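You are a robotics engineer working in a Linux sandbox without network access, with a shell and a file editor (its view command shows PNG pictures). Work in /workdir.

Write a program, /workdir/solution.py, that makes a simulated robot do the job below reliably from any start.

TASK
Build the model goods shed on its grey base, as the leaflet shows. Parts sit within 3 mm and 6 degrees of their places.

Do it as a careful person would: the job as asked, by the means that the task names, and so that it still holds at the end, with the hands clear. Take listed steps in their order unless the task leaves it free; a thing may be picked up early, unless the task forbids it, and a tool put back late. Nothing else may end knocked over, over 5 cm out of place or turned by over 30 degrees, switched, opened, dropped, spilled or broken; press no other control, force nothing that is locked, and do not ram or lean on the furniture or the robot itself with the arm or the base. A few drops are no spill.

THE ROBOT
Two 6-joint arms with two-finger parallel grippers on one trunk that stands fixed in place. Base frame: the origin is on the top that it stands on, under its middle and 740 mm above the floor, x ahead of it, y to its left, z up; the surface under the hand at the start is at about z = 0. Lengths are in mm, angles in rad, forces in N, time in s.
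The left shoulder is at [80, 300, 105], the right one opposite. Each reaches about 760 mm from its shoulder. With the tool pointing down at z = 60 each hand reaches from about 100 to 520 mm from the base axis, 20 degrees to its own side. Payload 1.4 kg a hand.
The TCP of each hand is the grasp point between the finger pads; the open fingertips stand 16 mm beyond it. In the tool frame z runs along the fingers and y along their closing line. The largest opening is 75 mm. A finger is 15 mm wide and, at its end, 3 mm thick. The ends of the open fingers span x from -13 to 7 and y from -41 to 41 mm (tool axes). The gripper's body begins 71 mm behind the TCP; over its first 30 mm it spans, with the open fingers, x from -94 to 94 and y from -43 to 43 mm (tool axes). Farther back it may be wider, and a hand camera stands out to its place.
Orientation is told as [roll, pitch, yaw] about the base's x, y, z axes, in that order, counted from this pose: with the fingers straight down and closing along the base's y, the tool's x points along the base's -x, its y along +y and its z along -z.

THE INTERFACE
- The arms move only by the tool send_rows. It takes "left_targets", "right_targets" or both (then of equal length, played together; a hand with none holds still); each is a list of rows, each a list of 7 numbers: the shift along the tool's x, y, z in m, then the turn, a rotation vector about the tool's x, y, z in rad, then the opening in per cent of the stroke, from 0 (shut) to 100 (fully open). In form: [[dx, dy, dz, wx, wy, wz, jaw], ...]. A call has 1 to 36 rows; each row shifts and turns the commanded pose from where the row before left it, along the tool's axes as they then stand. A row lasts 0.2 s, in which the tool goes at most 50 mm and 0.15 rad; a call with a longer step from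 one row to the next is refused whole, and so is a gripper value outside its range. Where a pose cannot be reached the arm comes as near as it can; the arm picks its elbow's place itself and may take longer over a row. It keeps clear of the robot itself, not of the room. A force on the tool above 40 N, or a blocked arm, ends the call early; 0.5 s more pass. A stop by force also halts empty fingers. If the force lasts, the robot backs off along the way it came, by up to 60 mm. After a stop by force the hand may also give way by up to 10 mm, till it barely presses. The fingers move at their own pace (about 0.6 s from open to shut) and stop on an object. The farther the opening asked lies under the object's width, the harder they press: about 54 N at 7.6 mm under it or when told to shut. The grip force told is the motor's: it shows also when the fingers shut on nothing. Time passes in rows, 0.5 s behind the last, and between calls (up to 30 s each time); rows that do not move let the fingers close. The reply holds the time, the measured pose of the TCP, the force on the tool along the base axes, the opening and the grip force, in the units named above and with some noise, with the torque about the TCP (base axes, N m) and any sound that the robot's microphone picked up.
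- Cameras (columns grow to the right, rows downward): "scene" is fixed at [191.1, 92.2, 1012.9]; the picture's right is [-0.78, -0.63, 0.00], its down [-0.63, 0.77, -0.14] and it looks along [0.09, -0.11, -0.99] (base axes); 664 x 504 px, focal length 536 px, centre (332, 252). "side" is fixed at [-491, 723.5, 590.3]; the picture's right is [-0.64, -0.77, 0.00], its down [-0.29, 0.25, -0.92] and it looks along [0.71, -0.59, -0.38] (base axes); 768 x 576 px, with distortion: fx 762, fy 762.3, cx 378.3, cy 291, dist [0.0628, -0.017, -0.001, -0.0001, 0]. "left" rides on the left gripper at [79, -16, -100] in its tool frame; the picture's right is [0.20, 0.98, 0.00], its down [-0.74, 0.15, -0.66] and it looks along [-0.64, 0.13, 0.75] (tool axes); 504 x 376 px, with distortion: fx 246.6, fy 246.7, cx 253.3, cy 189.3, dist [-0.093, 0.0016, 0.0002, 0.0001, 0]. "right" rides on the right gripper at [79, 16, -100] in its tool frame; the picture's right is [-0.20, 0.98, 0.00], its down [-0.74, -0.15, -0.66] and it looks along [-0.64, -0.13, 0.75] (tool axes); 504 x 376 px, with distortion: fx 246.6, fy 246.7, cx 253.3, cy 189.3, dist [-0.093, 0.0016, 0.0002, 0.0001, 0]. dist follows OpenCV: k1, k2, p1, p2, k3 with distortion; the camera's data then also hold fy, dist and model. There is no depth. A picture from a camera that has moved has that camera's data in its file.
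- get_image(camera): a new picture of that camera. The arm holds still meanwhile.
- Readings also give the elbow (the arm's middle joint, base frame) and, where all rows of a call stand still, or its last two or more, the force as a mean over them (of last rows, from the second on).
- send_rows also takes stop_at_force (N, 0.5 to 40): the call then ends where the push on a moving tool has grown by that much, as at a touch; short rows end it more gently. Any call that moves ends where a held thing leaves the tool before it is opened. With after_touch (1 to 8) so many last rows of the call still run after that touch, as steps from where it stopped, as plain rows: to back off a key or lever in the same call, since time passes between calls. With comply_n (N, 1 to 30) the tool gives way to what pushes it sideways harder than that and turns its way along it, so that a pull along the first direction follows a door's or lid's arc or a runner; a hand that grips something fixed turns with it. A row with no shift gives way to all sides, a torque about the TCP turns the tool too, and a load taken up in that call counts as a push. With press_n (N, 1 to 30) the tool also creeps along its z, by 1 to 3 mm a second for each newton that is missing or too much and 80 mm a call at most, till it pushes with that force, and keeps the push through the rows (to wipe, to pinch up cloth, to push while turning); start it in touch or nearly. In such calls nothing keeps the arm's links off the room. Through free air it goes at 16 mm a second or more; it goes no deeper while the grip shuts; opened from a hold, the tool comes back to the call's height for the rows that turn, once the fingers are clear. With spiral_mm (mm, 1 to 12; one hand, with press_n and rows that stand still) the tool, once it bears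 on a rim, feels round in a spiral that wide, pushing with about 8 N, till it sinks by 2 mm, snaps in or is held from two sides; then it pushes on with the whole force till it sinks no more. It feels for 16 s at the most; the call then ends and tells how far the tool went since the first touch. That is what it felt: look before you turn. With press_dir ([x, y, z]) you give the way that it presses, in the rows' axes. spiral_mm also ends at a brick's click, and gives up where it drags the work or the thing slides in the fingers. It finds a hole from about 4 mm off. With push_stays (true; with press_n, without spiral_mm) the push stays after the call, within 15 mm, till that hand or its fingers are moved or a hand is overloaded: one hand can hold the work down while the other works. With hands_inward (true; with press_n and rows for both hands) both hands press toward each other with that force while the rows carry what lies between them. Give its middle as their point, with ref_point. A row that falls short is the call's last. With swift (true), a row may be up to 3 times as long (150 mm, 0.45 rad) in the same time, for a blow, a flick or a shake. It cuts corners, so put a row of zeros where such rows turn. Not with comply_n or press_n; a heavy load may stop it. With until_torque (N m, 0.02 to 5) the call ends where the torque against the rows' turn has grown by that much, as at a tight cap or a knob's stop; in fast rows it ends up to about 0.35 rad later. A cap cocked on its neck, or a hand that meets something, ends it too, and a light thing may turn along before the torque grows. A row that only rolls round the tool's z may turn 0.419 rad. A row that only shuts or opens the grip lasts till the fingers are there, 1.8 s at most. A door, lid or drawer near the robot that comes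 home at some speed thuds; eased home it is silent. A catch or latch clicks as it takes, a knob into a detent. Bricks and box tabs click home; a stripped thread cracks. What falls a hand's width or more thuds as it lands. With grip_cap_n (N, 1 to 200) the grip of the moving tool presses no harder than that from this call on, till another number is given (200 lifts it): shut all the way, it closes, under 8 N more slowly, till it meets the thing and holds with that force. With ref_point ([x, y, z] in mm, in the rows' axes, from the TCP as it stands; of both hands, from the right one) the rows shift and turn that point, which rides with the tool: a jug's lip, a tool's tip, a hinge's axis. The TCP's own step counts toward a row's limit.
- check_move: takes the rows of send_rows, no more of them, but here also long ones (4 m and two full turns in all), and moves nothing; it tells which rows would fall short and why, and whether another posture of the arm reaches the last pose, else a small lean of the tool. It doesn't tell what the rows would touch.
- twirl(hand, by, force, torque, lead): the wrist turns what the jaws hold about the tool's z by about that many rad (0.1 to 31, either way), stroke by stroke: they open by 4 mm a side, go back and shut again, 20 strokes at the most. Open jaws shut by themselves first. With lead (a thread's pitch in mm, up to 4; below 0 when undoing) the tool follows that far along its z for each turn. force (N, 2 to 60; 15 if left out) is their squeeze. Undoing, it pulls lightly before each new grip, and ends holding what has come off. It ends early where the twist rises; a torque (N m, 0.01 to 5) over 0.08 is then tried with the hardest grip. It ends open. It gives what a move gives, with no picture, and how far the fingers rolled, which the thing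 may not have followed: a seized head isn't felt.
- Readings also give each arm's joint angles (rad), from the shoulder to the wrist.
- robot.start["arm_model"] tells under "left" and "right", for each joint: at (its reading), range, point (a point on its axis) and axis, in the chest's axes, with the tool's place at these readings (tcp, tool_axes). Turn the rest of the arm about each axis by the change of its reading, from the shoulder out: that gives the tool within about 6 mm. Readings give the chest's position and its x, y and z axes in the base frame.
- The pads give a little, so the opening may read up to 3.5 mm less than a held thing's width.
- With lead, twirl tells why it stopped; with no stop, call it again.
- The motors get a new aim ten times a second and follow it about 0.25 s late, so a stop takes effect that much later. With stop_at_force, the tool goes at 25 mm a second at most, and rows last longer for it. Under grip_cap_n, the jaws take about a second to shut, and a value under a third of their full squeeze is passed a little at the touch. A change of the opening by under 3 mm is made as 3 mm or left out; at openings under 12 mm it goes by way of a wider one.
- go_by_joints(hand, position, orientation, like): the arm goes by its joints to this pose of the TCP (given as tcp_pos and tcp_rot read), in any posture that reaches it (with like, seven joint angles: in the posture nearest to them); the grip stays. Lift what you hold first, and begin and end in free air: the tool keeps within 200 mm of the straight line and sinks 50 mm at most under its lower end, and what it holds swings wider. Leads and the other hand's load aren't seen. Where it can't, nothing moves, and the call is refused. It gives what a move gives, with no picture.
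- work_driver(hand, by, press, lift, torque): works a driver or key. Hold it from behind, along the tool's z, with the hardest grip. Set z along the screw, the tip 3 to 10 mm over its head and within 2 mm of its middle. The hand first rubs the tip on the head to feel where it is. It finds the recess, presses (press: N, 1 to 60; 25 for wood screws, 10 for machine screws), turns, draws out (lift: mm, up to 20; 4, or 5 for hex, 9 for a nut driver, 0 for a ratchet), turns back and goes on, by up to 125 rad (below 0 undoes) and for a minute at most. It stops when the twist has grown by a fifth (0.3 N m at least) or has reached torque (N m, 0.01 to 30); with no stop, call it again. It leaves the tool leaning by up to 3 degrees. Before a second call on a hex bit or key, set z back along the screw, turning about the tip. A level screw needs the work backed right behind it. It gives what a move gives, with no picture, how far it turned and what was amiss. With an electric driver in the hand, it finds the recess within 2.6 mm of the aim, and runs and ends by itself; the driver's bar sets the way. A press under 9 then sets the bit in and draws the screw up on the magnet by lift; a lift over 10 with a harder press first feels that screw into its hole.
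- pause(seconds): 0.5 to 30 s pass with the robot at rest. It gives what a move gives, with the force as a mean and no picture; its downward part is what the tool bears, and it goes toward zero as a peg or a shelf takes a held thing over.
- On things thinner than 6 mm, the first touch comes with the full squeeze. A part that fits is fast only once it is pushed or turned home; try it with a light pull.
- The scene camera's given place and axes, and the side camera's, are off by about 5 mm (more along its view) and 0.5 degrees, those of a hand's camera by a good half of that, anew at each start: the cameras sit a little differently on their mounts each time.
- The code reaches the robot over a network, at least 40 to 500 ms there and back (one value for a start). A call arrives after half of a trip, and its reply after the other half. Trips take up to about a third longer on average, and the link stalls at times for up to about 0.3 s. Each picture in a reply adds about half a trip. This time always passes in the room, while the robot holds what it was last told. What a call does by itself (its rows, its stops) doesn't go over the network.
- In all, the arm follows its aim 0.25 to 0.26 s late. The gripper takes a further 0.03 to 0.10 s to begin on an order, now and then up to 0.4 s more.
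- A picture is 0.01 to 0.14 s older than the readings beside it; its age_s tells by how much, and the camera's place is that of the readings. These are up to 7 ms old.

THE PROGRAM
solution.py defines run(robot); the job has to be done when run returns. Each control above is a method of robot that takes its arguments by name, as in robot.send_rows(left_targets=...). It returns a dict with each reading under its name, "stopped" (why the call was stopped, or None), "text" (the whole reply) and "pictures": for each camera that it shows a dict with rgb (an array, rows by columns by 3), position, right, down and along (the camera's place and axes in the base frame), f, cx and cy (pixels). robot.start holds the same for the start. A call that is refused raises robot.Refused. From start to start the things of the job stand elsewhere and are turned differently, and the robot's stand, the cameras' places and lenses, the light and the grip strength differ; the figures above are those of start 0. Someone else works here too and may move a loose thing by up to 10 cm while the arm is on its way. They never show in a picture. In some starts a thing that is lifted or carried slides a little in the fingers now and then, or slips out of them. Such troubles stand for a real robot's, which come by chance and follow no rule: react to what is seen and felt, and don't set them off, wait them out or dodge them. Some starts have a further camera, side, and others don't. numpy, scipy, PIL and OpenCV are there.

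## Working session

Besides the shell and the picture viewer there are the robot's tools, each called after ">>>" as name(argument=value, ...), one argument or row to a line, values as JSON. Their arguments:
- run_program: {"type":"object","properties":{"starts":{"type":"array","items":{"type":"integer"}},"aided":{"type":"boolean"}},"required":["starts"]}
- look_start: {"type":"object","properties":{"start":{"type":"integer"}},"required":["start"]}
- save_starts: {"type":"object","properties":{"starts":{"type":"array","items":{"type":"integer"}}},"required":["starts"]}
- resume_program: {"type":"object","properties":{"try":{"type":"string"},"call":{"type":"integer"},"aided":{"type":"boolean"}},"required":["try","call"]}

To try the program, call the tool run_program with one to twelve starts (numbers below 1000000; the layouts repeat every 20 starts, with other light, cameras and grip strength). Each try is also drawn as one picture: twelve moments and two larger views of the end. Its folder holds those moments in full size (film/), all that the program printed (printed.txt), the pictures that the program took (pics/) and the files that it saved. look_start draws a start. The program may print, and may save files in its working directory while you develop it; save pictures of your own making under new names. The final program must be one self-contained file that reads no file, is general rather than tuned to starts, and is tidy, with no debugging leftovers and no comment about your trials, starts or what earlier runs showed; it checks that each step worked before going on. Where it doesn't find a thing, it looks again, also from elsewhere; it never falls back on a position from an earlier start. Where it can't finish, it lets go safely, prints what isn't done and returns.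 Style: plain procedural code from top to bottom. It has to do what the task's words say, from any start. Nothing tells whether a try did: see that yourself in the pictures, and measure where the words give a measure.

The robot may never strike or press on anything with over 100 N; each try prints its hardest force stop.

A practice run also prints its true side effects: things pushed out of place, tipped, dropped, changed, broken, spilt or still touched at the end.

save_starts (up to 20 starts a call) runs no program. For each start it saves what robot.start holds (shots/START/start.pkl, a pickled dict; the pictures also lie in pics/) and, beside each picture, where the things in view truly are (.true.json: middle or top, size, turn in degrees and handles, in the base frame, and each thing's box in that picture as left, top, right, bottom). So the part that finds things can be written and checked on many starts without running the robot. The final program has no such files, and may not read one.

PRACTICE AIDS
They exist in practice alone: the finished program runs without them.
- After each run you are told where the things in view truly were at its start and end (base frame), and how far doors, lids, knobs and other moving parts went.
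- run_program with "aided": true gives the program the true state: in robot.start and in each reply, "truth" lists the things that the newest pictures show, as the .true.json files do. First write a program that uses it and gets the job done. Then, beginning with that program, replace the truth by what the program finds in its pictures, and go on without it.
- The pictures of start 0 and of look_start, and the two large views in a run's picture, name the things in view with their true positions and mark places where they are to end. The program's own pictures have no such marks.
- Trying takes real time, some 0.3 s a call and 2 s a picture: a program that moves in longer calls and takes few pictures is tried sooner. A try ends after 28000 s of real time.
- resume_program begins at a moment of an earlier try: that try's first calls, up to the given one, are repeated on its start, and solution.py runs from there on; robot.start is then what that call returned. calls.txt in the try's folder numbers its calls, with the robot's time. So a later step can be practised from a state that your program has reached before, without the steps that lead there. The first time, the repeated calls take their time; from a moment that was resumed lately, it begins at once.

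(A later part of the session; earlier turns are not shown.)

```bash
cd /workdir/dev; cat src/g_plan.py src/i_grasp.py
```

```text
# ---------------------------------------------------------------- keeping clear

def finger_balls():
    """Balls (x, y, z, radius) that fill the finger on the +y side, with its pad at y = 0."""
    heights, backs, thicknesses = np.array(FINGER_SECTIONS[::-1])[:, [0, 2, 4]].T
    balls = []
    for z in (13.5, 8, 1, -7, -16, -27, -40, -55, -72):
        radius = max(np.interp(z, heights, thicknesses) / 2, 2.0)
        front, back = 7.5 - radius, np.interp(z, heights, backs) + 0.7 * radius
        count = int((front - back) / max(8.0, 1.6 * radius)) + 2
        balls += [(x, radius, z, radius) for x in np.linspace(back, front, count)]
    return np.array(balls)


FINGER_BALLS = finger_balls()
BODY_BALLS = np.array([(x, y, -80, 22) for x in (-72, -44, -14) for y in (-25, 0, 25)]
                      + [(x, -6 - x / 8, -122 + x / 8, 8) for x in range(0, 70, 13)]
                      + [(-44, 0, -125, 32), (-44, 0, -166, 34), (85, -17, -109, 19)])
LINK_BALLS = [np.array(balls, float) for balls in (
    [(0, 0, z, 42) for z in (90, 150, 210, 264)],
    [(-30, 0, z, 40) for z in (40, 100, 160, 220)],
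    [(0, 0, WRIST, 42), (0, 0, 35, 36), (62, 0, 18, 40)])]
FIXTURES = {}


def hand_balls(hand, openings):
    fingers = np.concatenate([FINGER_BALLS + (0, opening / 2, 0, 0) for opening in openings])
    return np.concatenate([fingers, fingers * (1, -1, 1, 1), BODY_BALLS * (1, HANDS[hand], 1, 1)])


def moved_hull(planes, T):
    normals = planes[:, :3] @ T[:3, :3].T
    return np.c_[normals, planes[:, 3] - normals @ T[:3, 3]]


def hulls_of(names):
    return [moved_hull(planes, where(name)) for name in names for planes in FRAMES[name]["form"]["hulls"]]


def obstacles(hand, skip=()):
    """The planes of the convex hulls that this arm must keep clear of, apart from these things. The table comes first."""
    fixed = [hull for name, hulls in FIXTURES.items() if name != hand for hull in hulls]
    return fixed + hulls_of([name for name in scenery() if name not in ("mat", *skip)])


def gaps(centres, radii, hulls):
    """For each set of balls, the least gap to these hulls."""
    points = centres.reshape(-1, 3).T.astype(np.float32)
    least = np.full(points.shape[1], 1e3, np.float32)
    for planes in hulls:
        planes = planes.astype(np.float32)
        least = np.minimum(least, (planes[:, :3] @ points + planes[:, 3:]).max(0))
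    return (least.reshape(centres.shape[:-1]) - radii).min(-1, initial=1e3)


def arm_balls(hand, q, balls):
    """The centres, at each of these joint angles, and the radii of these balls on the tool and of those on the links."""
    *arm, tool = [where(hand + " foot") @ T for T in links(q)]
    centres = [apply(T, some[:, :3]) for T, some in zip([tool @ FRAMES[hand]["T"], *arm], [balls, *LINK_BALLS])]
    return np.concatenate(centres, -2), np.concatenate([balls, *LINK_BALLS])[:, 3]


def clearance(hand, q, openings, hulls, load=None):
    """The least gap, at each of these joint angles, between the room and the arm with its load,
    which is given as points in the tool's axes."""
    balls = hand_balls(hand, openings)
    if load is not None:
        balls = np.concatenate([np.c_[load, np.zeros(len(load))], balls])
    centres, radii = arm_balls(hand, q, balls)
    body = slice(len(balls) - len(BODY_BALLS), len(balls))
    upper_arm = centres[..., None, len(balls):len(balls) + 4, :]
    from_shoulder = length(centres[..., body, :] - where(hand + " foot")[:3, 3] - (0, 0, 10))
    own = (np.minimum(length(centres[..., body, None, :] - upper_arm).min(-1) - 50, from_shoulder - 88) - radii[body]).min(-1)
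    beyond_shoulder = np.arange(len(radii)) != len(balls)
    return np.minimum(own, gaps(centres[..., beyond_shoulder, :], radii[beyond_shoulder], hulls))


def load_of(hand):
    name = ARMS[hand]["held"]
    return apply(where(name, hand), FRAMES[name]["form"]["outline"]) if name else None


def ways_out(q):
    """Postures to pass next to this one: raised by more and more, or drawn back along the fingers."""
    back = joints_for(links(q)[3] @ at(z=-50))
    return [q - (0, lift, 0, 0, 0, 0) for lift in (0, 0.12, 0.25, 0.45)] + ([] if np.isnan(back).any() else [back])


def route(hand, goal):
    """Joint angles to pass on the way to the goal, clear of the room but low with a load; None if none do."""
    start, hulls, load = ARMS[hand]["q"], obstacles(hand), load_of(hand)
    openings = [max(ARMS[hand]["opening"], ARMS[hand]["jaw"])]
    ends = clearance(hand, np.array([start, goal]), openings, hulls, load)
    vias, best = np.array(list(itertools.product(ways_out(start), ways_out(goal)))), None
    for _ in range(8):
        corners = np.concatenate([np.tile(start, (len(vias), 1, 1)), vias, np.tile(goal, (len(vias), 1, 1))], 1)
        q = np.concatenate([np.linspace(corners[:, k], corners[:, k + 1], count, axis=1) for k, count in enumerate((10, 28, 10))], 1)
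        way = np.cumsum(length(np.diff(q, axis=1, prepend=q[:, :1]) * (1, 1, 1, 0.6, 0.6, 0.3)), 1) * 330
        wanted = np.minimum(ends[0] + 0.25 * way, ends[1] + 0.25 * (way[:, -1:] - way)) - 2
        lack = (np.minimum(wanted, 25.0) - clearance(hand, q, openings, hulls, load)).max(1)
        heights = links(q)[3][..., 2, 3] * (load is not None)
        climb = heights.max(1) - heights[0, [0, -1]].max()
        cost = way[:, -1] + 2 * climb + 100 * np.maximum(lack, 0) + 1e4 * (room_in_joints(hand, vias).min(1) < -0.03)
        k = cost.argmin()
        if best is None or cost[k] < best[0]:
            best = cost[k], lack[k], climb[k], vias[k]
        if best[1] <= 1 and best[2] < 50:
            break
        vias = best[3] + RANDOM.normal(size=(24, 2, 6)) * (0.12, 0.15, 0.2, 0.2, 0.1, 0.2) * RANDOM.uniform(0.2, 1.5, (24, 1, 1))
    if load is not None: say("  carry", ARMS[hand]["held"], np.array([apply(where(hand + " foot") @ links(q)[3], load)[:, 2].min() for q in (start, *best[3], goal)]).round(), round(best[1]))
    return [*best[3], goal] if best[1] < 8 else None


def pass_through(robot, hand, goal):
    """Brings the arm to these joint angles, clear of the room; a move that ends early is planned anew."""
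    for _ in range(3):
        set_aim(robot, hand)
        path = None if np.isnan(goal).any() else route(hand, goal)
        if path is not None and follow(robot, hand, np.repeat(path, (2, 2, 1), axis=0)):
            return True
    return False


def park(robot, hand, heading=2.3):
    """Raises the arm and swings it out by this angle to its side, where it is out of the way."""
    parked = np.array([heading * HANDS[hand], -0.1, 1.4, 1.3, 0.0, 0.0])
    return np.abs(ARMS[hand]["q"] - parked).max() < 0.2 or pass_through(robot, hand, parked)


def travel(robot, hand, goal):
    return all(park(robot, other) for other in HANDS if other != hand) and pass_through(robot, hand, goal)


def enter_fixtures(scene_camera):
    """The table, the arms' columns and the trunk with the pole that leans toward the fixed camera."""
    FIXTURES["table"] = [np.array([[0, 0, 1.0, -0.5]])]
    FIXTURES["trunk"] = [drum(52, (0, 110), "lead", sides=10)["planes"],
                         solid([(x + k * scene_camera[0], y + k * scene_camera[1], k * scene_camera[2])
                                for x in (-45, 45) for y in (-45, 45) for k in (0, 0.6)], "lead")["planes"]]
    FIXTURES["columns"] = [moved_hull(part["planes"], at(FOOT[0], FOOT[1] * side)) for side in HANDS.values()
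                           for part in (drum(55, (0, 140), "lead", sides=10), block(70, 204, (0, 8), "lead"))]
    for hand in HANDS:
        FIXTURES[hand] = [moved_hull(drum(75, (0, 430), "lead", sides=10)["planes"], at(*foot_of(hand)[:2, 3]))]


# ---------------------------------------------------------------- choosing a grasp

# Where the pads may press each kind of part: the point, the turn that takes the part's y axis to
# their closing line, the part's width there, and how far beyond the TCP that point may lie.
ON_Y, ON_X, ON_MINUS_Y = turn("z", np.array([0, 90, 180]) * DEG)
PANEL_EDGES = [((0, 0, z), ON_X, 58.8, (12, 15, 18)) for z in (30, 45)]
PANEL_HOLDS = [((x, 0, z), ON_Y, 5.5, (0, 8)) for x in (-8, 0, 8) for z in (44, 48, 53)] + PANEL_EDGES
GABLE_HOLDS = ([((x, 0, z), ON_Y, 5.5, (0,)) for x in (-8, 0, 8) for z in (42, 54, 66)]
               + [((0, 0, z), ON_X, 70.8, (12, 15, 18)) for z in (35, 55)])
HOLDS = {
    "post": [((0, 0, 57), ON_Y, 16, (0, 9, 12)), ((0, 0, 45), ON_Y, 16, (9, 12))],
    "plain": PANEL_HOLDS, "window": PANEL_HOLDS, "gable": GABLE_HOLDS, "partition": GABLE_HOLDS,
    "door": [((x, 0, z), ON_Y, width, depths) for x in (-8, 0, 8) for z, width, depths in ((45, 11.4, (0, 8)), (55, 5.5, (9,)))] + PANEL_EDGES,
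    "beam": [((x, 0, 7.5), way, width, (9.5, 11.5, 13.5)) for x in (-68, -42, -34, -26, 26, 34, 42, 68)
             for way, width in ((ON_Y, 10), (turn("x", 90 * DEG), 15))],
    "roof": [((50, 0, 46), ON_MINUS_Y, 27.8, (5, 8)), ((-47, 0, 46), ON_Y, 21.8, (6.5, 9)),
             *[((x, 0, 46), ON_MINUS_Y if x > 0 else ON_Y, 12, (9, 11)) for x in (-25, -10, 10, 25)],
             *[((x, 46 * side, 8.6), turn("x", 55 * side * DEG) @ way, 4, (8,))
               for x in (-35, 0, 35) for side in (-1, 1) for way in (ON_Y, ON_MINUS_Y)]],
    "chimney": [((0, 0, 36), ON_Y, 21.8, (-8, 0, 7, 10))],
    "vent": [((0, 0, 23), way, width, (0, 4, 9, 12)) for way, width in ((ON_Y, 17), (ON_X, 24.8))],
    "barrel": [((x, 0, 22), ON_Y, 21.4, (0, 5, 9)) for x in (-2.5, 0, 2.5)],
    "pot": [((0, 0, 19), ON_Y, 13.3, (3, 6, 9)), ((0, 0, 14), ON_Y, 13.3, (11, 13))],
}
# A fallen part is laid down flat for a new grasp, but these two are let go leaning by so many degrees, so far
# above the table, and then tip upright.
TIPS = {"beam": (27, 9), "roof": (40, 3)}
PAD = np.array([(x, 0, z) for x in np.linspace(-4, 7, 6) for z in np.linspace(-12, 13, 18)])
JAW_ROOM = 15.0  # by how much the fingers open wider than the part
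SETBACKS = {hand: [] for hand in HANDS}  # poses of each hand in which it has failed to take or set a part


def grasps(name):
    """The poses of the TCP on a part in which a hand touches it with the pads alone, the part's
    width at each, and how firm each is: the more of the pads it covers, the firmer."""
    found, form = [], FRAMES[name]["form"]
    tilts = turn("y", np.arange(-180, 180, 10) * DEG) @ DOWN
    for point, way, width, depths in HOLDS[kind_of(name)]:
        balls = np.concatenate([hand_balls(hand, [width + 2]) for hand in HANDS])
        for depth in depths:
            poses = at(*point) @ way @ tilts @ at(z=-depth)
            poses = poses[gaps(apply(poses, balls[:, :3]), balls[:, 3], form["pieces"]) > 0]
            covered = (gaps(apply(poses, PAD)[:, :, None], 0, form["hulls"]) < 0).mean(1) ** 0.5
            found += [(T, width, share * (1 - length(point[:2]) / 600)) for T, share in zip(poses, covered)]
    poses, widths, firmness = map(np.array, zip(*found))
    return poses, widths, firmness / firmness.max()


def headroom(name, T, grasp):
    """How far the hand must rise from this grasp to be clear above the part in pose T."""
    top = apply(T, FRAMES[name]["form"]["outline"])[..., 2].max(-1)
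    return top + 28 - (T @ grasp)[..., 2, 3]


def ease(hand, name, T, poses, widths, entry=None):
    """From 0 to 1, for each turn of the part that looks the same and each grasp: how well the hand
    takes the part from pose T or, given the depth of its seat, sets it there."""
    poses = symmetries(name)[:, None] @ poses
    worth, tools, hulls = np.zeros(poses.shape[:2]), T @ poses, obstacles(hand, [name])
    middle = apply(T, FRAMES[name]["form"]["outline"]).mean(0) + (0, 0, (entry or 0) + 5)
    downward = (tools[..., 2, 2] < 0.05) & (np.abs(tools[..., 2, 0]) < 0.92) & (np.abs(tools[..., 2, 1]) < (2 if name in TIPS else 0.45))
    for width in np.unique(widths):
        some = np.nonzero(downward & (widths == width))
        heights = (np.full(len(some[0]), entry + 10) if entry else headroom(name, T, poses[some]))[:, None] * (0, 0.2, 0.5, 1)
        q = joints_at(hand, at(z=heights, yaw=0 * heights) @ tools[some][:, None])
        openings = width, min(width + JAW_ROOM, STROKE)
        clear = np.interp(room_in_joints(hand, q).min(-1), (0.01, 0.02, 0.05, 0.1), (0, 0.45, 0.7, 1))
        clear[clear > 0] *= np.interp(clearance(hand, q[clear > 0, 0], openings, hulls[:1]), (-2.5, -1, 1, 5), (0, 0.4, 0.75, 1))
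        clear[clear > 0] *= np.interp(clearance(hand, q[clear > 0], openings, hulls[1:]).min(1), (-7, -1, 1, 3, 8), (0, 0.03, 0.3, 0.65, 1))
        upright = np.exp(-(np.arcsin(-tools[some][:, 2, 0]) - 5 * DEG) ** 2)
        sight = np.linspace((tools[some] @ FRAMES[hand + " camera"]["T"])[:, :3, 3], middle, 14, axis=1)[:, :-2]
        seen = np.interp(gaps(sight, 0, hulls), (-3, 3), (0.65, 1)) if entry else 1
        worth[some] = clear * upright * seen
    for failed in SETBACKS[hand]:
        unlike = np.square((tools - failed)[..., :3, :] / (0.6, 0.6, 0.6, 40)).sum((-1, -2))
        worth *= 1 - 0.7 * np.exp(-unlike)
    return worth


def spare_places(name):
    """Places (support, pose on it, depth) where a part can be put down for a new grasp: free places
    in its rack, and free spots on the table, where it stands up or, if it has fallen over, lies."""
    form, hulls = FRAMES[name]["form"], obstacles(None, family(name))[1:]
    places = [(rack, place, 10) for other, (rack, place) in RACKED.items()
              if name in RACKED and rack == RACKED[name][0] and (other == name or FRAMES[other]["parent"] == "base")
              and FRAMES[other]["form"]["high"][0] >= form["high"][0]]
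    filling = np.concatenate([form["outline"], (form["outline"] + form["outline"].mean(0)) / 2])
    for lean, height in [(0, 0)] + [TIPS.get(name, (90, 0))] * int(lean_of(where(name)) > 30 * DEG):
        spots = RANDOM.uniform(*np.clip(round_the_mat(), (130, -900), (500, 900)), (3000, 2))
        poses = at(*spots.T, yaw=RANDOM.uniform(-np.pi, np.pi, len(spots))) @ turn("x", RANDOM.choice((-lean, lean), len(spots)) * DEG)
        poses[:, 2, 3] = height - apply(poses[0], form["outline"])[:, 2].min()
        free, count = gaps(apply(poses, filling), 0, hulls), 40 if lean else 5 + 50 // len(symmetries(name))
        places += [(None, poses[k], 8) for k in np.argsort(-np.minimum(free, 25), kind="stable")[:count] if free[k] > 8]
    return places


def pose_of(place):
    return where(place[0]) @ place[1] if place[0] else place[1]


def steadiness(name, place):
    """Less than 1 where a wall would stand free on its edge."""
    return 0.5 if name in RACK_SLOTS and not place[0] and lean_of(place[1]) < 45 * DEG else 1.0


def plan_move(name, goal):
    """The best next move of a part toward its goal: the hand, the grasp, the part's width there and the
    place to bring it to, which is a spare one if no grasp serves both for taking it and for the goal."""
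    poses, widths, firmness = grasps(name)

    def eases(T, entry=None):
        return np.array([ease(hand, name, T, poses, widths, entry) for hand in HANDS])

    def link(start, end):
        """How well each hand and grasp serves for a move, given its ease at either end."""
        return start.max(1) * end.max(1) * firmness

    def through(start, stop):
        """The worth of the whole way to the goal by a stop."""
        return link(start, stop["in"]).max() * stop["share"] * stop["onward"]

    here, stops = eases(where(name)), [{"place": goal, "in": eases(pose_of(goal), goal[2]), "share": 1.0, "onward": 1.0}]
    wanted = 0.22 * (here * firmness).max() * (stops[0]["in"] * firmness).max()
    for place in [] if through(here, stops[0]) >= wanted else spare_places(name):
        out = eases(pose_of(place))
        stops.append({"place": place, "in": eases(pose_of(place), place[2]), "out": out,
                      "share": 0.5 * steadiness(name, place), "onward": through(out, stops[0])})
        if through(here, stops[-1]) > 1.4 * wanted:
            break
    for stop in stops[1:]:
        stop["onward"] = max(through(stop["out"], other) for other in stops)
    stop = max(stops, key=lambda stop: through(here, stop))
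    side, k = np.unravel_index(link(here, stop["in"]).argmax(), (len(HANDS), len(poses)))
    before, after = symmetries(name)[[here[side, :, k].argmax(), stop["in"][side, :, k].argmax()]]
    support, T, entry = stop["place"]
    move = list(HANDS)[side], before @ poses[k], widths[k], (support, T @ after @ inverse(before), entry)
    say("STEP", name, move[0], round(through(here, stop), 2), "tilt", round(np.arcsin(-(where(name) @ move[1])[2, 0]) / DEG), move[1][:3, 3], move[2], round(firmness[k], 2), move[3][0], move[3][1][:3, 3], round(lean_of(T) / DEG))
    return move if through(here, stop) > 0 else None


def spare_place(hand, name):
    """The best place to put down the part that this hand holds."""
    grasp, width = where(hand, name)[None], np.array([ARMS[hand]["width"]])
    worths = [(worth * steadiness(name, place), (place[0], place[1] @ turned, place[2])) for place in spare_places(name)
              for worth, turned in zip(ease(hand, name, pose_of(place), grasp, width, place[2])[:, 0], symmetries(name))]
    return max(worths, key=first)[1]
```

```bash
cd /workdir/dev; cat src/h_look.py src/d_map.py
```

```text
# ---------------------------------------------------------------- looking

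# How far each loose thing must be turned each way to show all its looks, in degrees.
YAW_SPANS = {"base": 180, "roof": 180, "beam": 90, "chimney": 45, "barrel": 0, "vent": 90, "pot": 0,
             "post rack": 90, "wall rack": 180, "mat": 5, "leaflet": 10}
TWINS = {"base": 180, "roof": 180, "vent": 90}  # turned by this, they look much the same from afar
ROUGHLY, TUMBLED = spread(6, 6, 0.3, 0.05, 0.05, 4), spread(2.5, 2.5, 2.5, 5, 5, 5)
CREEP, SLID = spread(0.15, 0.02, 0.3, 0.05, 0.2, 0.05), spread(1.5, 0, 2.5, 0, 5, 0)


def picture(robot, camera):
    return make_view(camera + " camera", robot.get_image(camera=camera)["pictures"][camera])


def share_of(shown, names):
    """The share of the edges of these things that a fit has found; 0 if hardly any are in view."""
    counts, shares = np.array([shown.get(name, (0, 0)) for name in names], float).reshape(-1, 2).T
    return counts @ shares / counts.sum() if counts.sum() >= 14 else 0.0


def confirm(view, names):
    """Fits these things to the picture and keeps the fit if their edges show. Things that
    spoil it are left out and count as unsure from then on. Returns the things that show."""
    before = remember()
    shown = fit(view, names) if names else {}
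    missed = [name for name, (count, share) in shown.items() if count >= 40 and share < 0.2]
    rest = [name for name in names if name not in missed]
    if missed and share_of(shown, rest) > 0.4:
        recall(before)
        shown = fit(view, rest)
    if share_of(shown, rest) <= 0.4:
        recall(before)
        return []
    for name in missed:
        FRAMES[name]["sure"] = False
    return [name for name in rest if share_of(shown, [name]) > 0.4]


def spot(view, name, cov, enough):
    """Seeks a thing, with all that is on it, round its mapped pose and that of its twin. True if enough of its edges show."""
    before, results = remember(), []
    for twin in {0, TWINS.get(name, 0)}:
        FRAMES[name]["T"] = FRAMES[name]["T"] @ turn("z", twin * DEG)
        loosen(name, cov)
        fit(view, family(name))
        results.append((share_of(fit(view, family(name)), family(name)), remember()))
        recall(before)
    share, best = max(results, key=first)
    say("  share", name, round(share, 2))
    if share > enough:
        recall(best)
        for other in family(name):
            FRAMES[other]["sure"] = True
    return share > enough


def check_grip(view, hand):
    """Fits the held part where it has been in the fingers or, if that is clearly better, where it may have slid to."""
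    held, grip, before = ARMS[hand]["held"], hand + " grip", remember()
    results = [(0.3, before)]
    for slid in (0, -4, 3, 7, 11, 15):
        FRAMES[grip]["T"] = FRAMES[grip]["T"] @ at(*where(grip)[2, :3] * -slid)
        loosen(grip, SLID if slid else CREEP)
        fit(view, [held])
        if not slid:
            results.append((agreement(view, held), remember()))
        elif length(offset(before[1][grip]["T"], FRAMES[grip]["T"])[:3]) > 2.8:
            results.append((agreement(view, held) - max(0.05, 0.22 * (1 - results[1][0])), remember()))
        recall(before)
    recall(max(results, key=first)[1])
    say("  NOTE slid" if max(results, key=first)[0] > max(results[1][0], 0.3) else "  grip shares", np.array([r[0] for r in results[1:]]), six(offset(before[1][grip]["T"], FRAMES[grip]["T"])))


def look(robot, hand, name=None, may_hide=False):
    """Takes a picture and corrects the map by it. True unless it fails to show this thing where it is mapped."""
    view, held = picture(robot, hand), ARMS[hand]["held"]
    if held:
        check_grip(view, hand)
    shown = confirm(view, [other for other in scenery() if FRAMES[other]["sure"]])
    if not name or FRAMES[name]["sure"] and set(shown) & set(family(name)):
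        return True
    if may_hide and len(expected_edges(view, family(name))["index"]) < 40:
        return True
    FRAMES[name]["sure"] = False
    if FRAMES[name]["parent"] or held or lean_of(where(name)) > 4 * DEG:
        return spot(view, name, 0.05 * ROUGHLY if FRAMES[name]["parent"] or held else 0.2 * TUMBLED, 0.45)
    return spot(view, name, ROUGHLY, 0.65)


def viewpoint(points, names, earlier):
    """A hand and joint angles from which its camera has these points, and many edges of these things,
    in view, from another side than in these earlier camera poses."""
    middle, size = points.mean(0), length(np.ptp(points, axis=0))
    count, best = 600, []
    for hand in HANDS:
        tilt, aside = RANDOM.normal(-5, 15, count) * DEG, RANDOM.normal(0, 8, count) * DEG
        farther = 1 + 0.8 * RANDOM.random(count) ** 2
        T = turn("z", RANDOM.uniform(-np.pi, np.pi, count)) @ turn("x", aside) @ turn("y", tilt) @ DOWN
        sight = unit(RANDOM.normal((0, -0.33, 1), (0.12, 0.06, 0), (count, 3))) * ((150 + 0.35 * size) * farther)[:, None]
        T[:, :3, 3] = middle - apply(T @ FRAMES[hand + " camera"]["T"], sight[:, None])[:, 0]
        q = joints_at(hand, T)
        usable = np.flatnonzero(room_in_joints(hand, q) > 0.05)
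        if not len(usable):
            continue
        margin = 15 + 2 * min(doubt(hand)[2], 12)
        usable = usable[clearance(hand, q[usable], [STROKE], obstacles(hand), load_of(hand)) > margin]
        cost = 3 * farther + np.abs(tilt) + np.abs(aside) + 0.15 * length(np.nan_to_num(q) - ARMS[hand]["q"])
        for C in earlier:
            sides = unit((T @ FRAMES[hand + " camera"]["T"])[:, :3, 3] - middle)
            cost += 3 * np.exp(-np.square(length(sides - unit(C[:3, 3] - middle)) / 0.7))
        for k in usable[np.argsort(cost[usable])[:12]]:
            put("lookout", T[k] @ FRAMES[hand + " camera"]["T"], np.zeros((6, 6)))
            edges = len(expected_edges({**FIRST_VIEWS[hand], "camera": "lookout"}, names)["index"]) if names else 0
            best.append((cost[k] - 2.5 * np.log(edges + 5), hand, q[k]))
    return min(best, key=first)[1:] if best else None


def face(robot, name, earlier, margin=0.0):
    """Brings a hand's camera before a thing, with this margin round it. Returns the hand, or None."""
    points = apply(where(name), FRAMES[name]["form"]["outline"])
    chosen = viewpoint(np.concatenate([points - (margin, margin, 0), points + (margin, margin, 0)]), family(name), earlier)
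    if chosen:
        ARMS[chosen[0]]["jaw"] = STROKE
    return chosen[0] if chosen and travel(robot, *chosen) else None


def inspect(robot, name):
    """Looks at a thing from near by, and if need be from elsewhere. True if it is where it is mapped."""
    earlier = []
    for _ in range(2):
        hand = face(robot, name, earlier)
        if hand and look(robot, hand, name):
            return True
        earlier += [where(hand + " camera")] if hand else []
    return False


def seek(view, name, area):
    """Maps an upright thing where the fixed camera's picture shows it best, if it does."""
    put(name, at(*area.mean(0)), ROUGHLY, None, FORMS[kind_of(name)])
    score, T = candidates(view, name, YAW_SPANS[name] * DEG, area)[0]
    FRAMES[name].update({"T": T} if score > 0 else {"absent": True})
    return score > 0


def round_the_mat():
    return np.clip(where("mat")[:2, 3] + [(-500, -400), (300, 400)], *WORK_AREA)


def fixed_view(robot, heading):
    for hand in HANDS:
        park(robot, hand, heading)
    return picture(robot, "scene")


def overview(robot, ahead=None):
    """The fixed camera's picture with the arms parked. What they hide is filled in from a picture with the arms ahead."""
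    ahead, view = ahead or fixed_view(robot, 0.0), fixed_view(robot, 2.3)
    hidden = np.zeros(view["rgb"].shape[:2], np.uint8)
    for hand, arm in ARMS.items():
        centres, radii = arm_balls(hand, arm["q"], hand_balls(hand, [STROKE]))
        seen = apply(inverse(where(view["camera"])), centres)
        for pixel, radius in zip(project(view, seen), (radii + 15) * view["focal"][0] / seen[:, 2]):
            cv2.circle(hidden, pixel.astype(int).tolist(), int(radius), 1, -1)
    return {**view, "rgb": np.where(hidden[..., None], ahead["rgb"], view["rgb"])}


def judge(views, name, poses):
    """Fits a thing to these pictures from each of these poses and keeps the best fit, if it shows well in two of them."""
    before, results = remember(), [(0.0, None)]
    for T in poses:
        put(name, T, TUMBLED if name in STEPS else ROUGHLY)
        shares = [share_of(fit(view, family(name)), family(name)) for view in 2 * views][len(views):]
        say("  judged", T[:3, 3], T[:3, 2], np.array(shares), np.array([agreement(view, name) for view in views]))
        if sorted(shares)[-2] > 0.55:
            results.append((sum(agreement(view, name) for view in views), remember()))
        recall(before)
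    if len(results) > 1:
        recall(max(results, key=first)[1])
        FRAMES[name]["sure"] = True
    return len(results) > 1


def locate(robot, name):
    """Makes sure where a thing is. If it is not where it is mapped, looks again and again, from
    other sides, at the place where the pictures so far make it likeliest to be."""
    absent = FRAMES[name]["absent"]
    if not absent and inspect(robot, name):
        return True
    last, area, views, searched = where(name), round_the_mat(), [], []
    put(name, last, TUMBLED)
    FRAMES[name]["absent"] = True
    clues = [clue(overview(robot), name)]
    for count in range(12):
        found = resting_poses(clues, name, area, last[:3, 3], searched)
        say("  found", name, [(round(float(score), 2), T[:3, 3].round(), T[:3, 2]) for score, T in found])
        FRAMES[name].update(T=found[0][1], absent=False)
        if len(views) > 1 and judge(views[-3:], name, [T for score, T in found if score > 0.6 * found[0][0]] + [last]):
            return True
        if views:
            searched.append(apply(where(name), skin_of(name)[:, :3]).mean(0))
        if found[0][0] < 0.1:
            FRAMES[name]["T"] = at(*np.clip(last[:2, 3] + RANDOM.normal(0, 25 * count, 2), *area))
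        hand = face(robot, name, [view["pose"] for view in clues[1:]], 0 if views and found[0][0] > 0.5 else 50)
        FRAMES[name]["absent"] = True
        if hand:
            view = picture(robot, hand)
            confirm(view, [other for other in scenery() if FRAMES[other]["sure"]])
            clues.append(clue(view, name))
            views.append({**view, "camera": f"lookout {len(views) % 3}"})
            put(views[-1]["camera"], np.eye(4), np.zeros((6, 6)), view["camera"])
            hang(views[-1]["camera"], None)
    FRAMES[name].update(T=last, absent=absent)
    return False


def enter_kit():
    """The mat with the two racks on it, and the parts that stand in those."""
    put("mat", np.eye(4), ROUGHLY, None, FORMS["mat"])
    for rack, place in (("post rack", at(-98, -225)), ("wall rack", at(-53, 225))):
        put(rack, place, spread(2, 2, 0.3, 0.05, 0.05, 0.7), "mat", FORMS[rack])
    for name, (rack, place) in RACKED.items():
        put(name, place, spread(0.4, 0.4, 0.1, 0.3, 0.2, 0.6), rack, FORMS[kind_of(name)])


def beside_the_mat():
    """Hulls for other people's work on either side of the mat: low things, tall things and leaflets."""
    parts = [(360, block(340, 800, (0, 35), "lead")), (405, block(340, 800, (0, 110), "lead")),
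             (450, plate([(155, 0), (310, 270), (410, 0)], 800, "lead"))]
    return [moved_hull(part["planes"], where("mat") @ at(y=side * (gap + 400))) for gap, part in parts for side in (-1, 1)]


def survey(robot):
    """Maps the work area from the fixed camera; returns whether the kit is there."""
    pictures = robot.start["pictures"]
    enter_arms(robot.start)
    enter_fixtures(pictures["scene"]["position"])
    put("scene camera", camera_pose(pictures["scene"]), np.zeros((6, 6)))
    FIXTURES["unknown"] = [box((150, 900), (-900, 900), (0, 100), "lead")["planes"]]
    for hand in HANDS:
        FIRST_VIEWS[hand] = make_view(hand + " camera", pictures[hand])
        confirm(FIRST_VIEWS[hand], [f"{hand} finger {side}" for side in FINGERS])
        set_aim(robot, hand)
    view = FIRST_VIEWS["scene"] = overview(robot, make_view("scene camera", pictures["scene"]))
    enter_kit()
    if not seek(view, "mat", WORK_AREA + [(200, 300), (-200, -300)]):
        return False
    seek(view, "leaflet", where("mat")[:2, 3] + [(60, -150), (220, 150)])
    FIXTURES["unknown"] = beside_the_mat()
    for name in LOOSE:
        seek(view, name, round_the_mat())
    return True


# ---------------------------------------------------------------- the map

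# Every thing, arm and camera is a frame with a pose in its parent. COV tells how sure all these
# poses are: each frame has six rows in it, and so has each set of an arm's joint errors.
FRAMES = {}
COV = np.zeros((330, 330))


def put(name, T, cov, parent=None, form=None):
    """Enters a frame anew, forgetting what was known of its pose."""
    frame = FRAMES.setdefault(name, {"rows": slice(6 * len(FRAMES), 6 * len(FRAMES) + 6), "form": form})
    rows = frame["rows"]
    frame.update(T=T, parent=parent, gain=np.eye(len(COV))[rows], errors=np.zeros(6), absent=False, sure=False)
    COV[rows, :] = COV[:, rows] = 0
    COV[rows, rows] = cov


def loosen(name, cov):
    rows = FRAMES[name]["rows"]
    COV[rows, rows] += cov


def lineage(name):
    return [name] + lineage(FRAMES[name]["parent"]) if name else []


def where(name, seen_from=None):
    frame = FRAMES[name]
    T = where(frame["parent"]) @ frame["T"] if frame["parent"] else frame["T"]
    return inverse(where(seen_from)) @ T if seen_from else T


def things():
    return [name for name, frame in FRAMES.items() if frame["form"] and not any(FRAMES[other]["absent"] for other in lineage(name))]


def family(name):
    """A thing and all that stands on it."""
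    return [other for other in things() if name in lineage(other)]


def scenery():
    """The things that do not ride on a hand."""
    return [name for name in things() if not set(lineage(name)) & set(HANDS)]


def rates(name, seen_from=None):
    """How the pose of a frame, as seen from another, changes with each row of the map."""
    total = np.zeros((6, len(COV)))
    for other in set(lineage(name)) ^ set(lineage(seen_from)):
        X = where(name, other)
        back = X[:3, :3].T
        carried = np.block([[back, back @ np.cross(np.eye(3), X[:3, 3]).T], [np.zeros((3, 3)), back]])
        total += (1 if other in lineage(name) else -1) * carried @ FRAMES[other]["gain"]
    return total


def doubt(name, seen_from=None):
    """The deviations of the pose of a frame, as seen from another."""
    A = rates(name, seen_from)
    return np.sqrt(np.diag(A @ COV @ A.T))


def hang(name, parent):
    """From now on the frame moves with this parent."""
    A, rows = rates(name, parent), FRAMES[name]["rows"]
    COV[rows, :] = A @ COV
    COV[:, rows] = COV @ A.T
    FRAMES[name].update(T=where(name, parent), parent=parent)


def correct(step):
    """Nudges all frames and joint errors by their rows of this step."""
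    for frame in FRAMES.values():
        frame["T"] = frame["T"] @ nudge(step[frame["rows"]])
        frame["errors"] = frame["errors"] + step[frame["rows"]]
    for hand in HANDS:
        place_arm(hand)


def learn(A, misses, cov):
    """Takes in that the quantities with the rates A are larger by these misses than mapped."""
    gain = COV @ A.T @ np.linalg.inv(A @ COV @ A.T + cov)
    COV[:] -= gain @ A @ COV
    COV[:] = (COV + COV.T) / 2
    correct(gain @ misses)


def settle(name, T, deviations, seen_from=None):
    """Takes in that a frame has this pose, within these deviations in its own axes."""
    learn(rates(name, seen_from), offset(where(name, seen_from), T), spread(*deviations))


def remember():
    return COV.copy(), {name: dict(frame) for name, frame in FRAMES.items()}


def recall(memory):
    COV[:] = memory[0]
    for name, frame in memory[1].items():
        FRAMES[name].update(frame)
```

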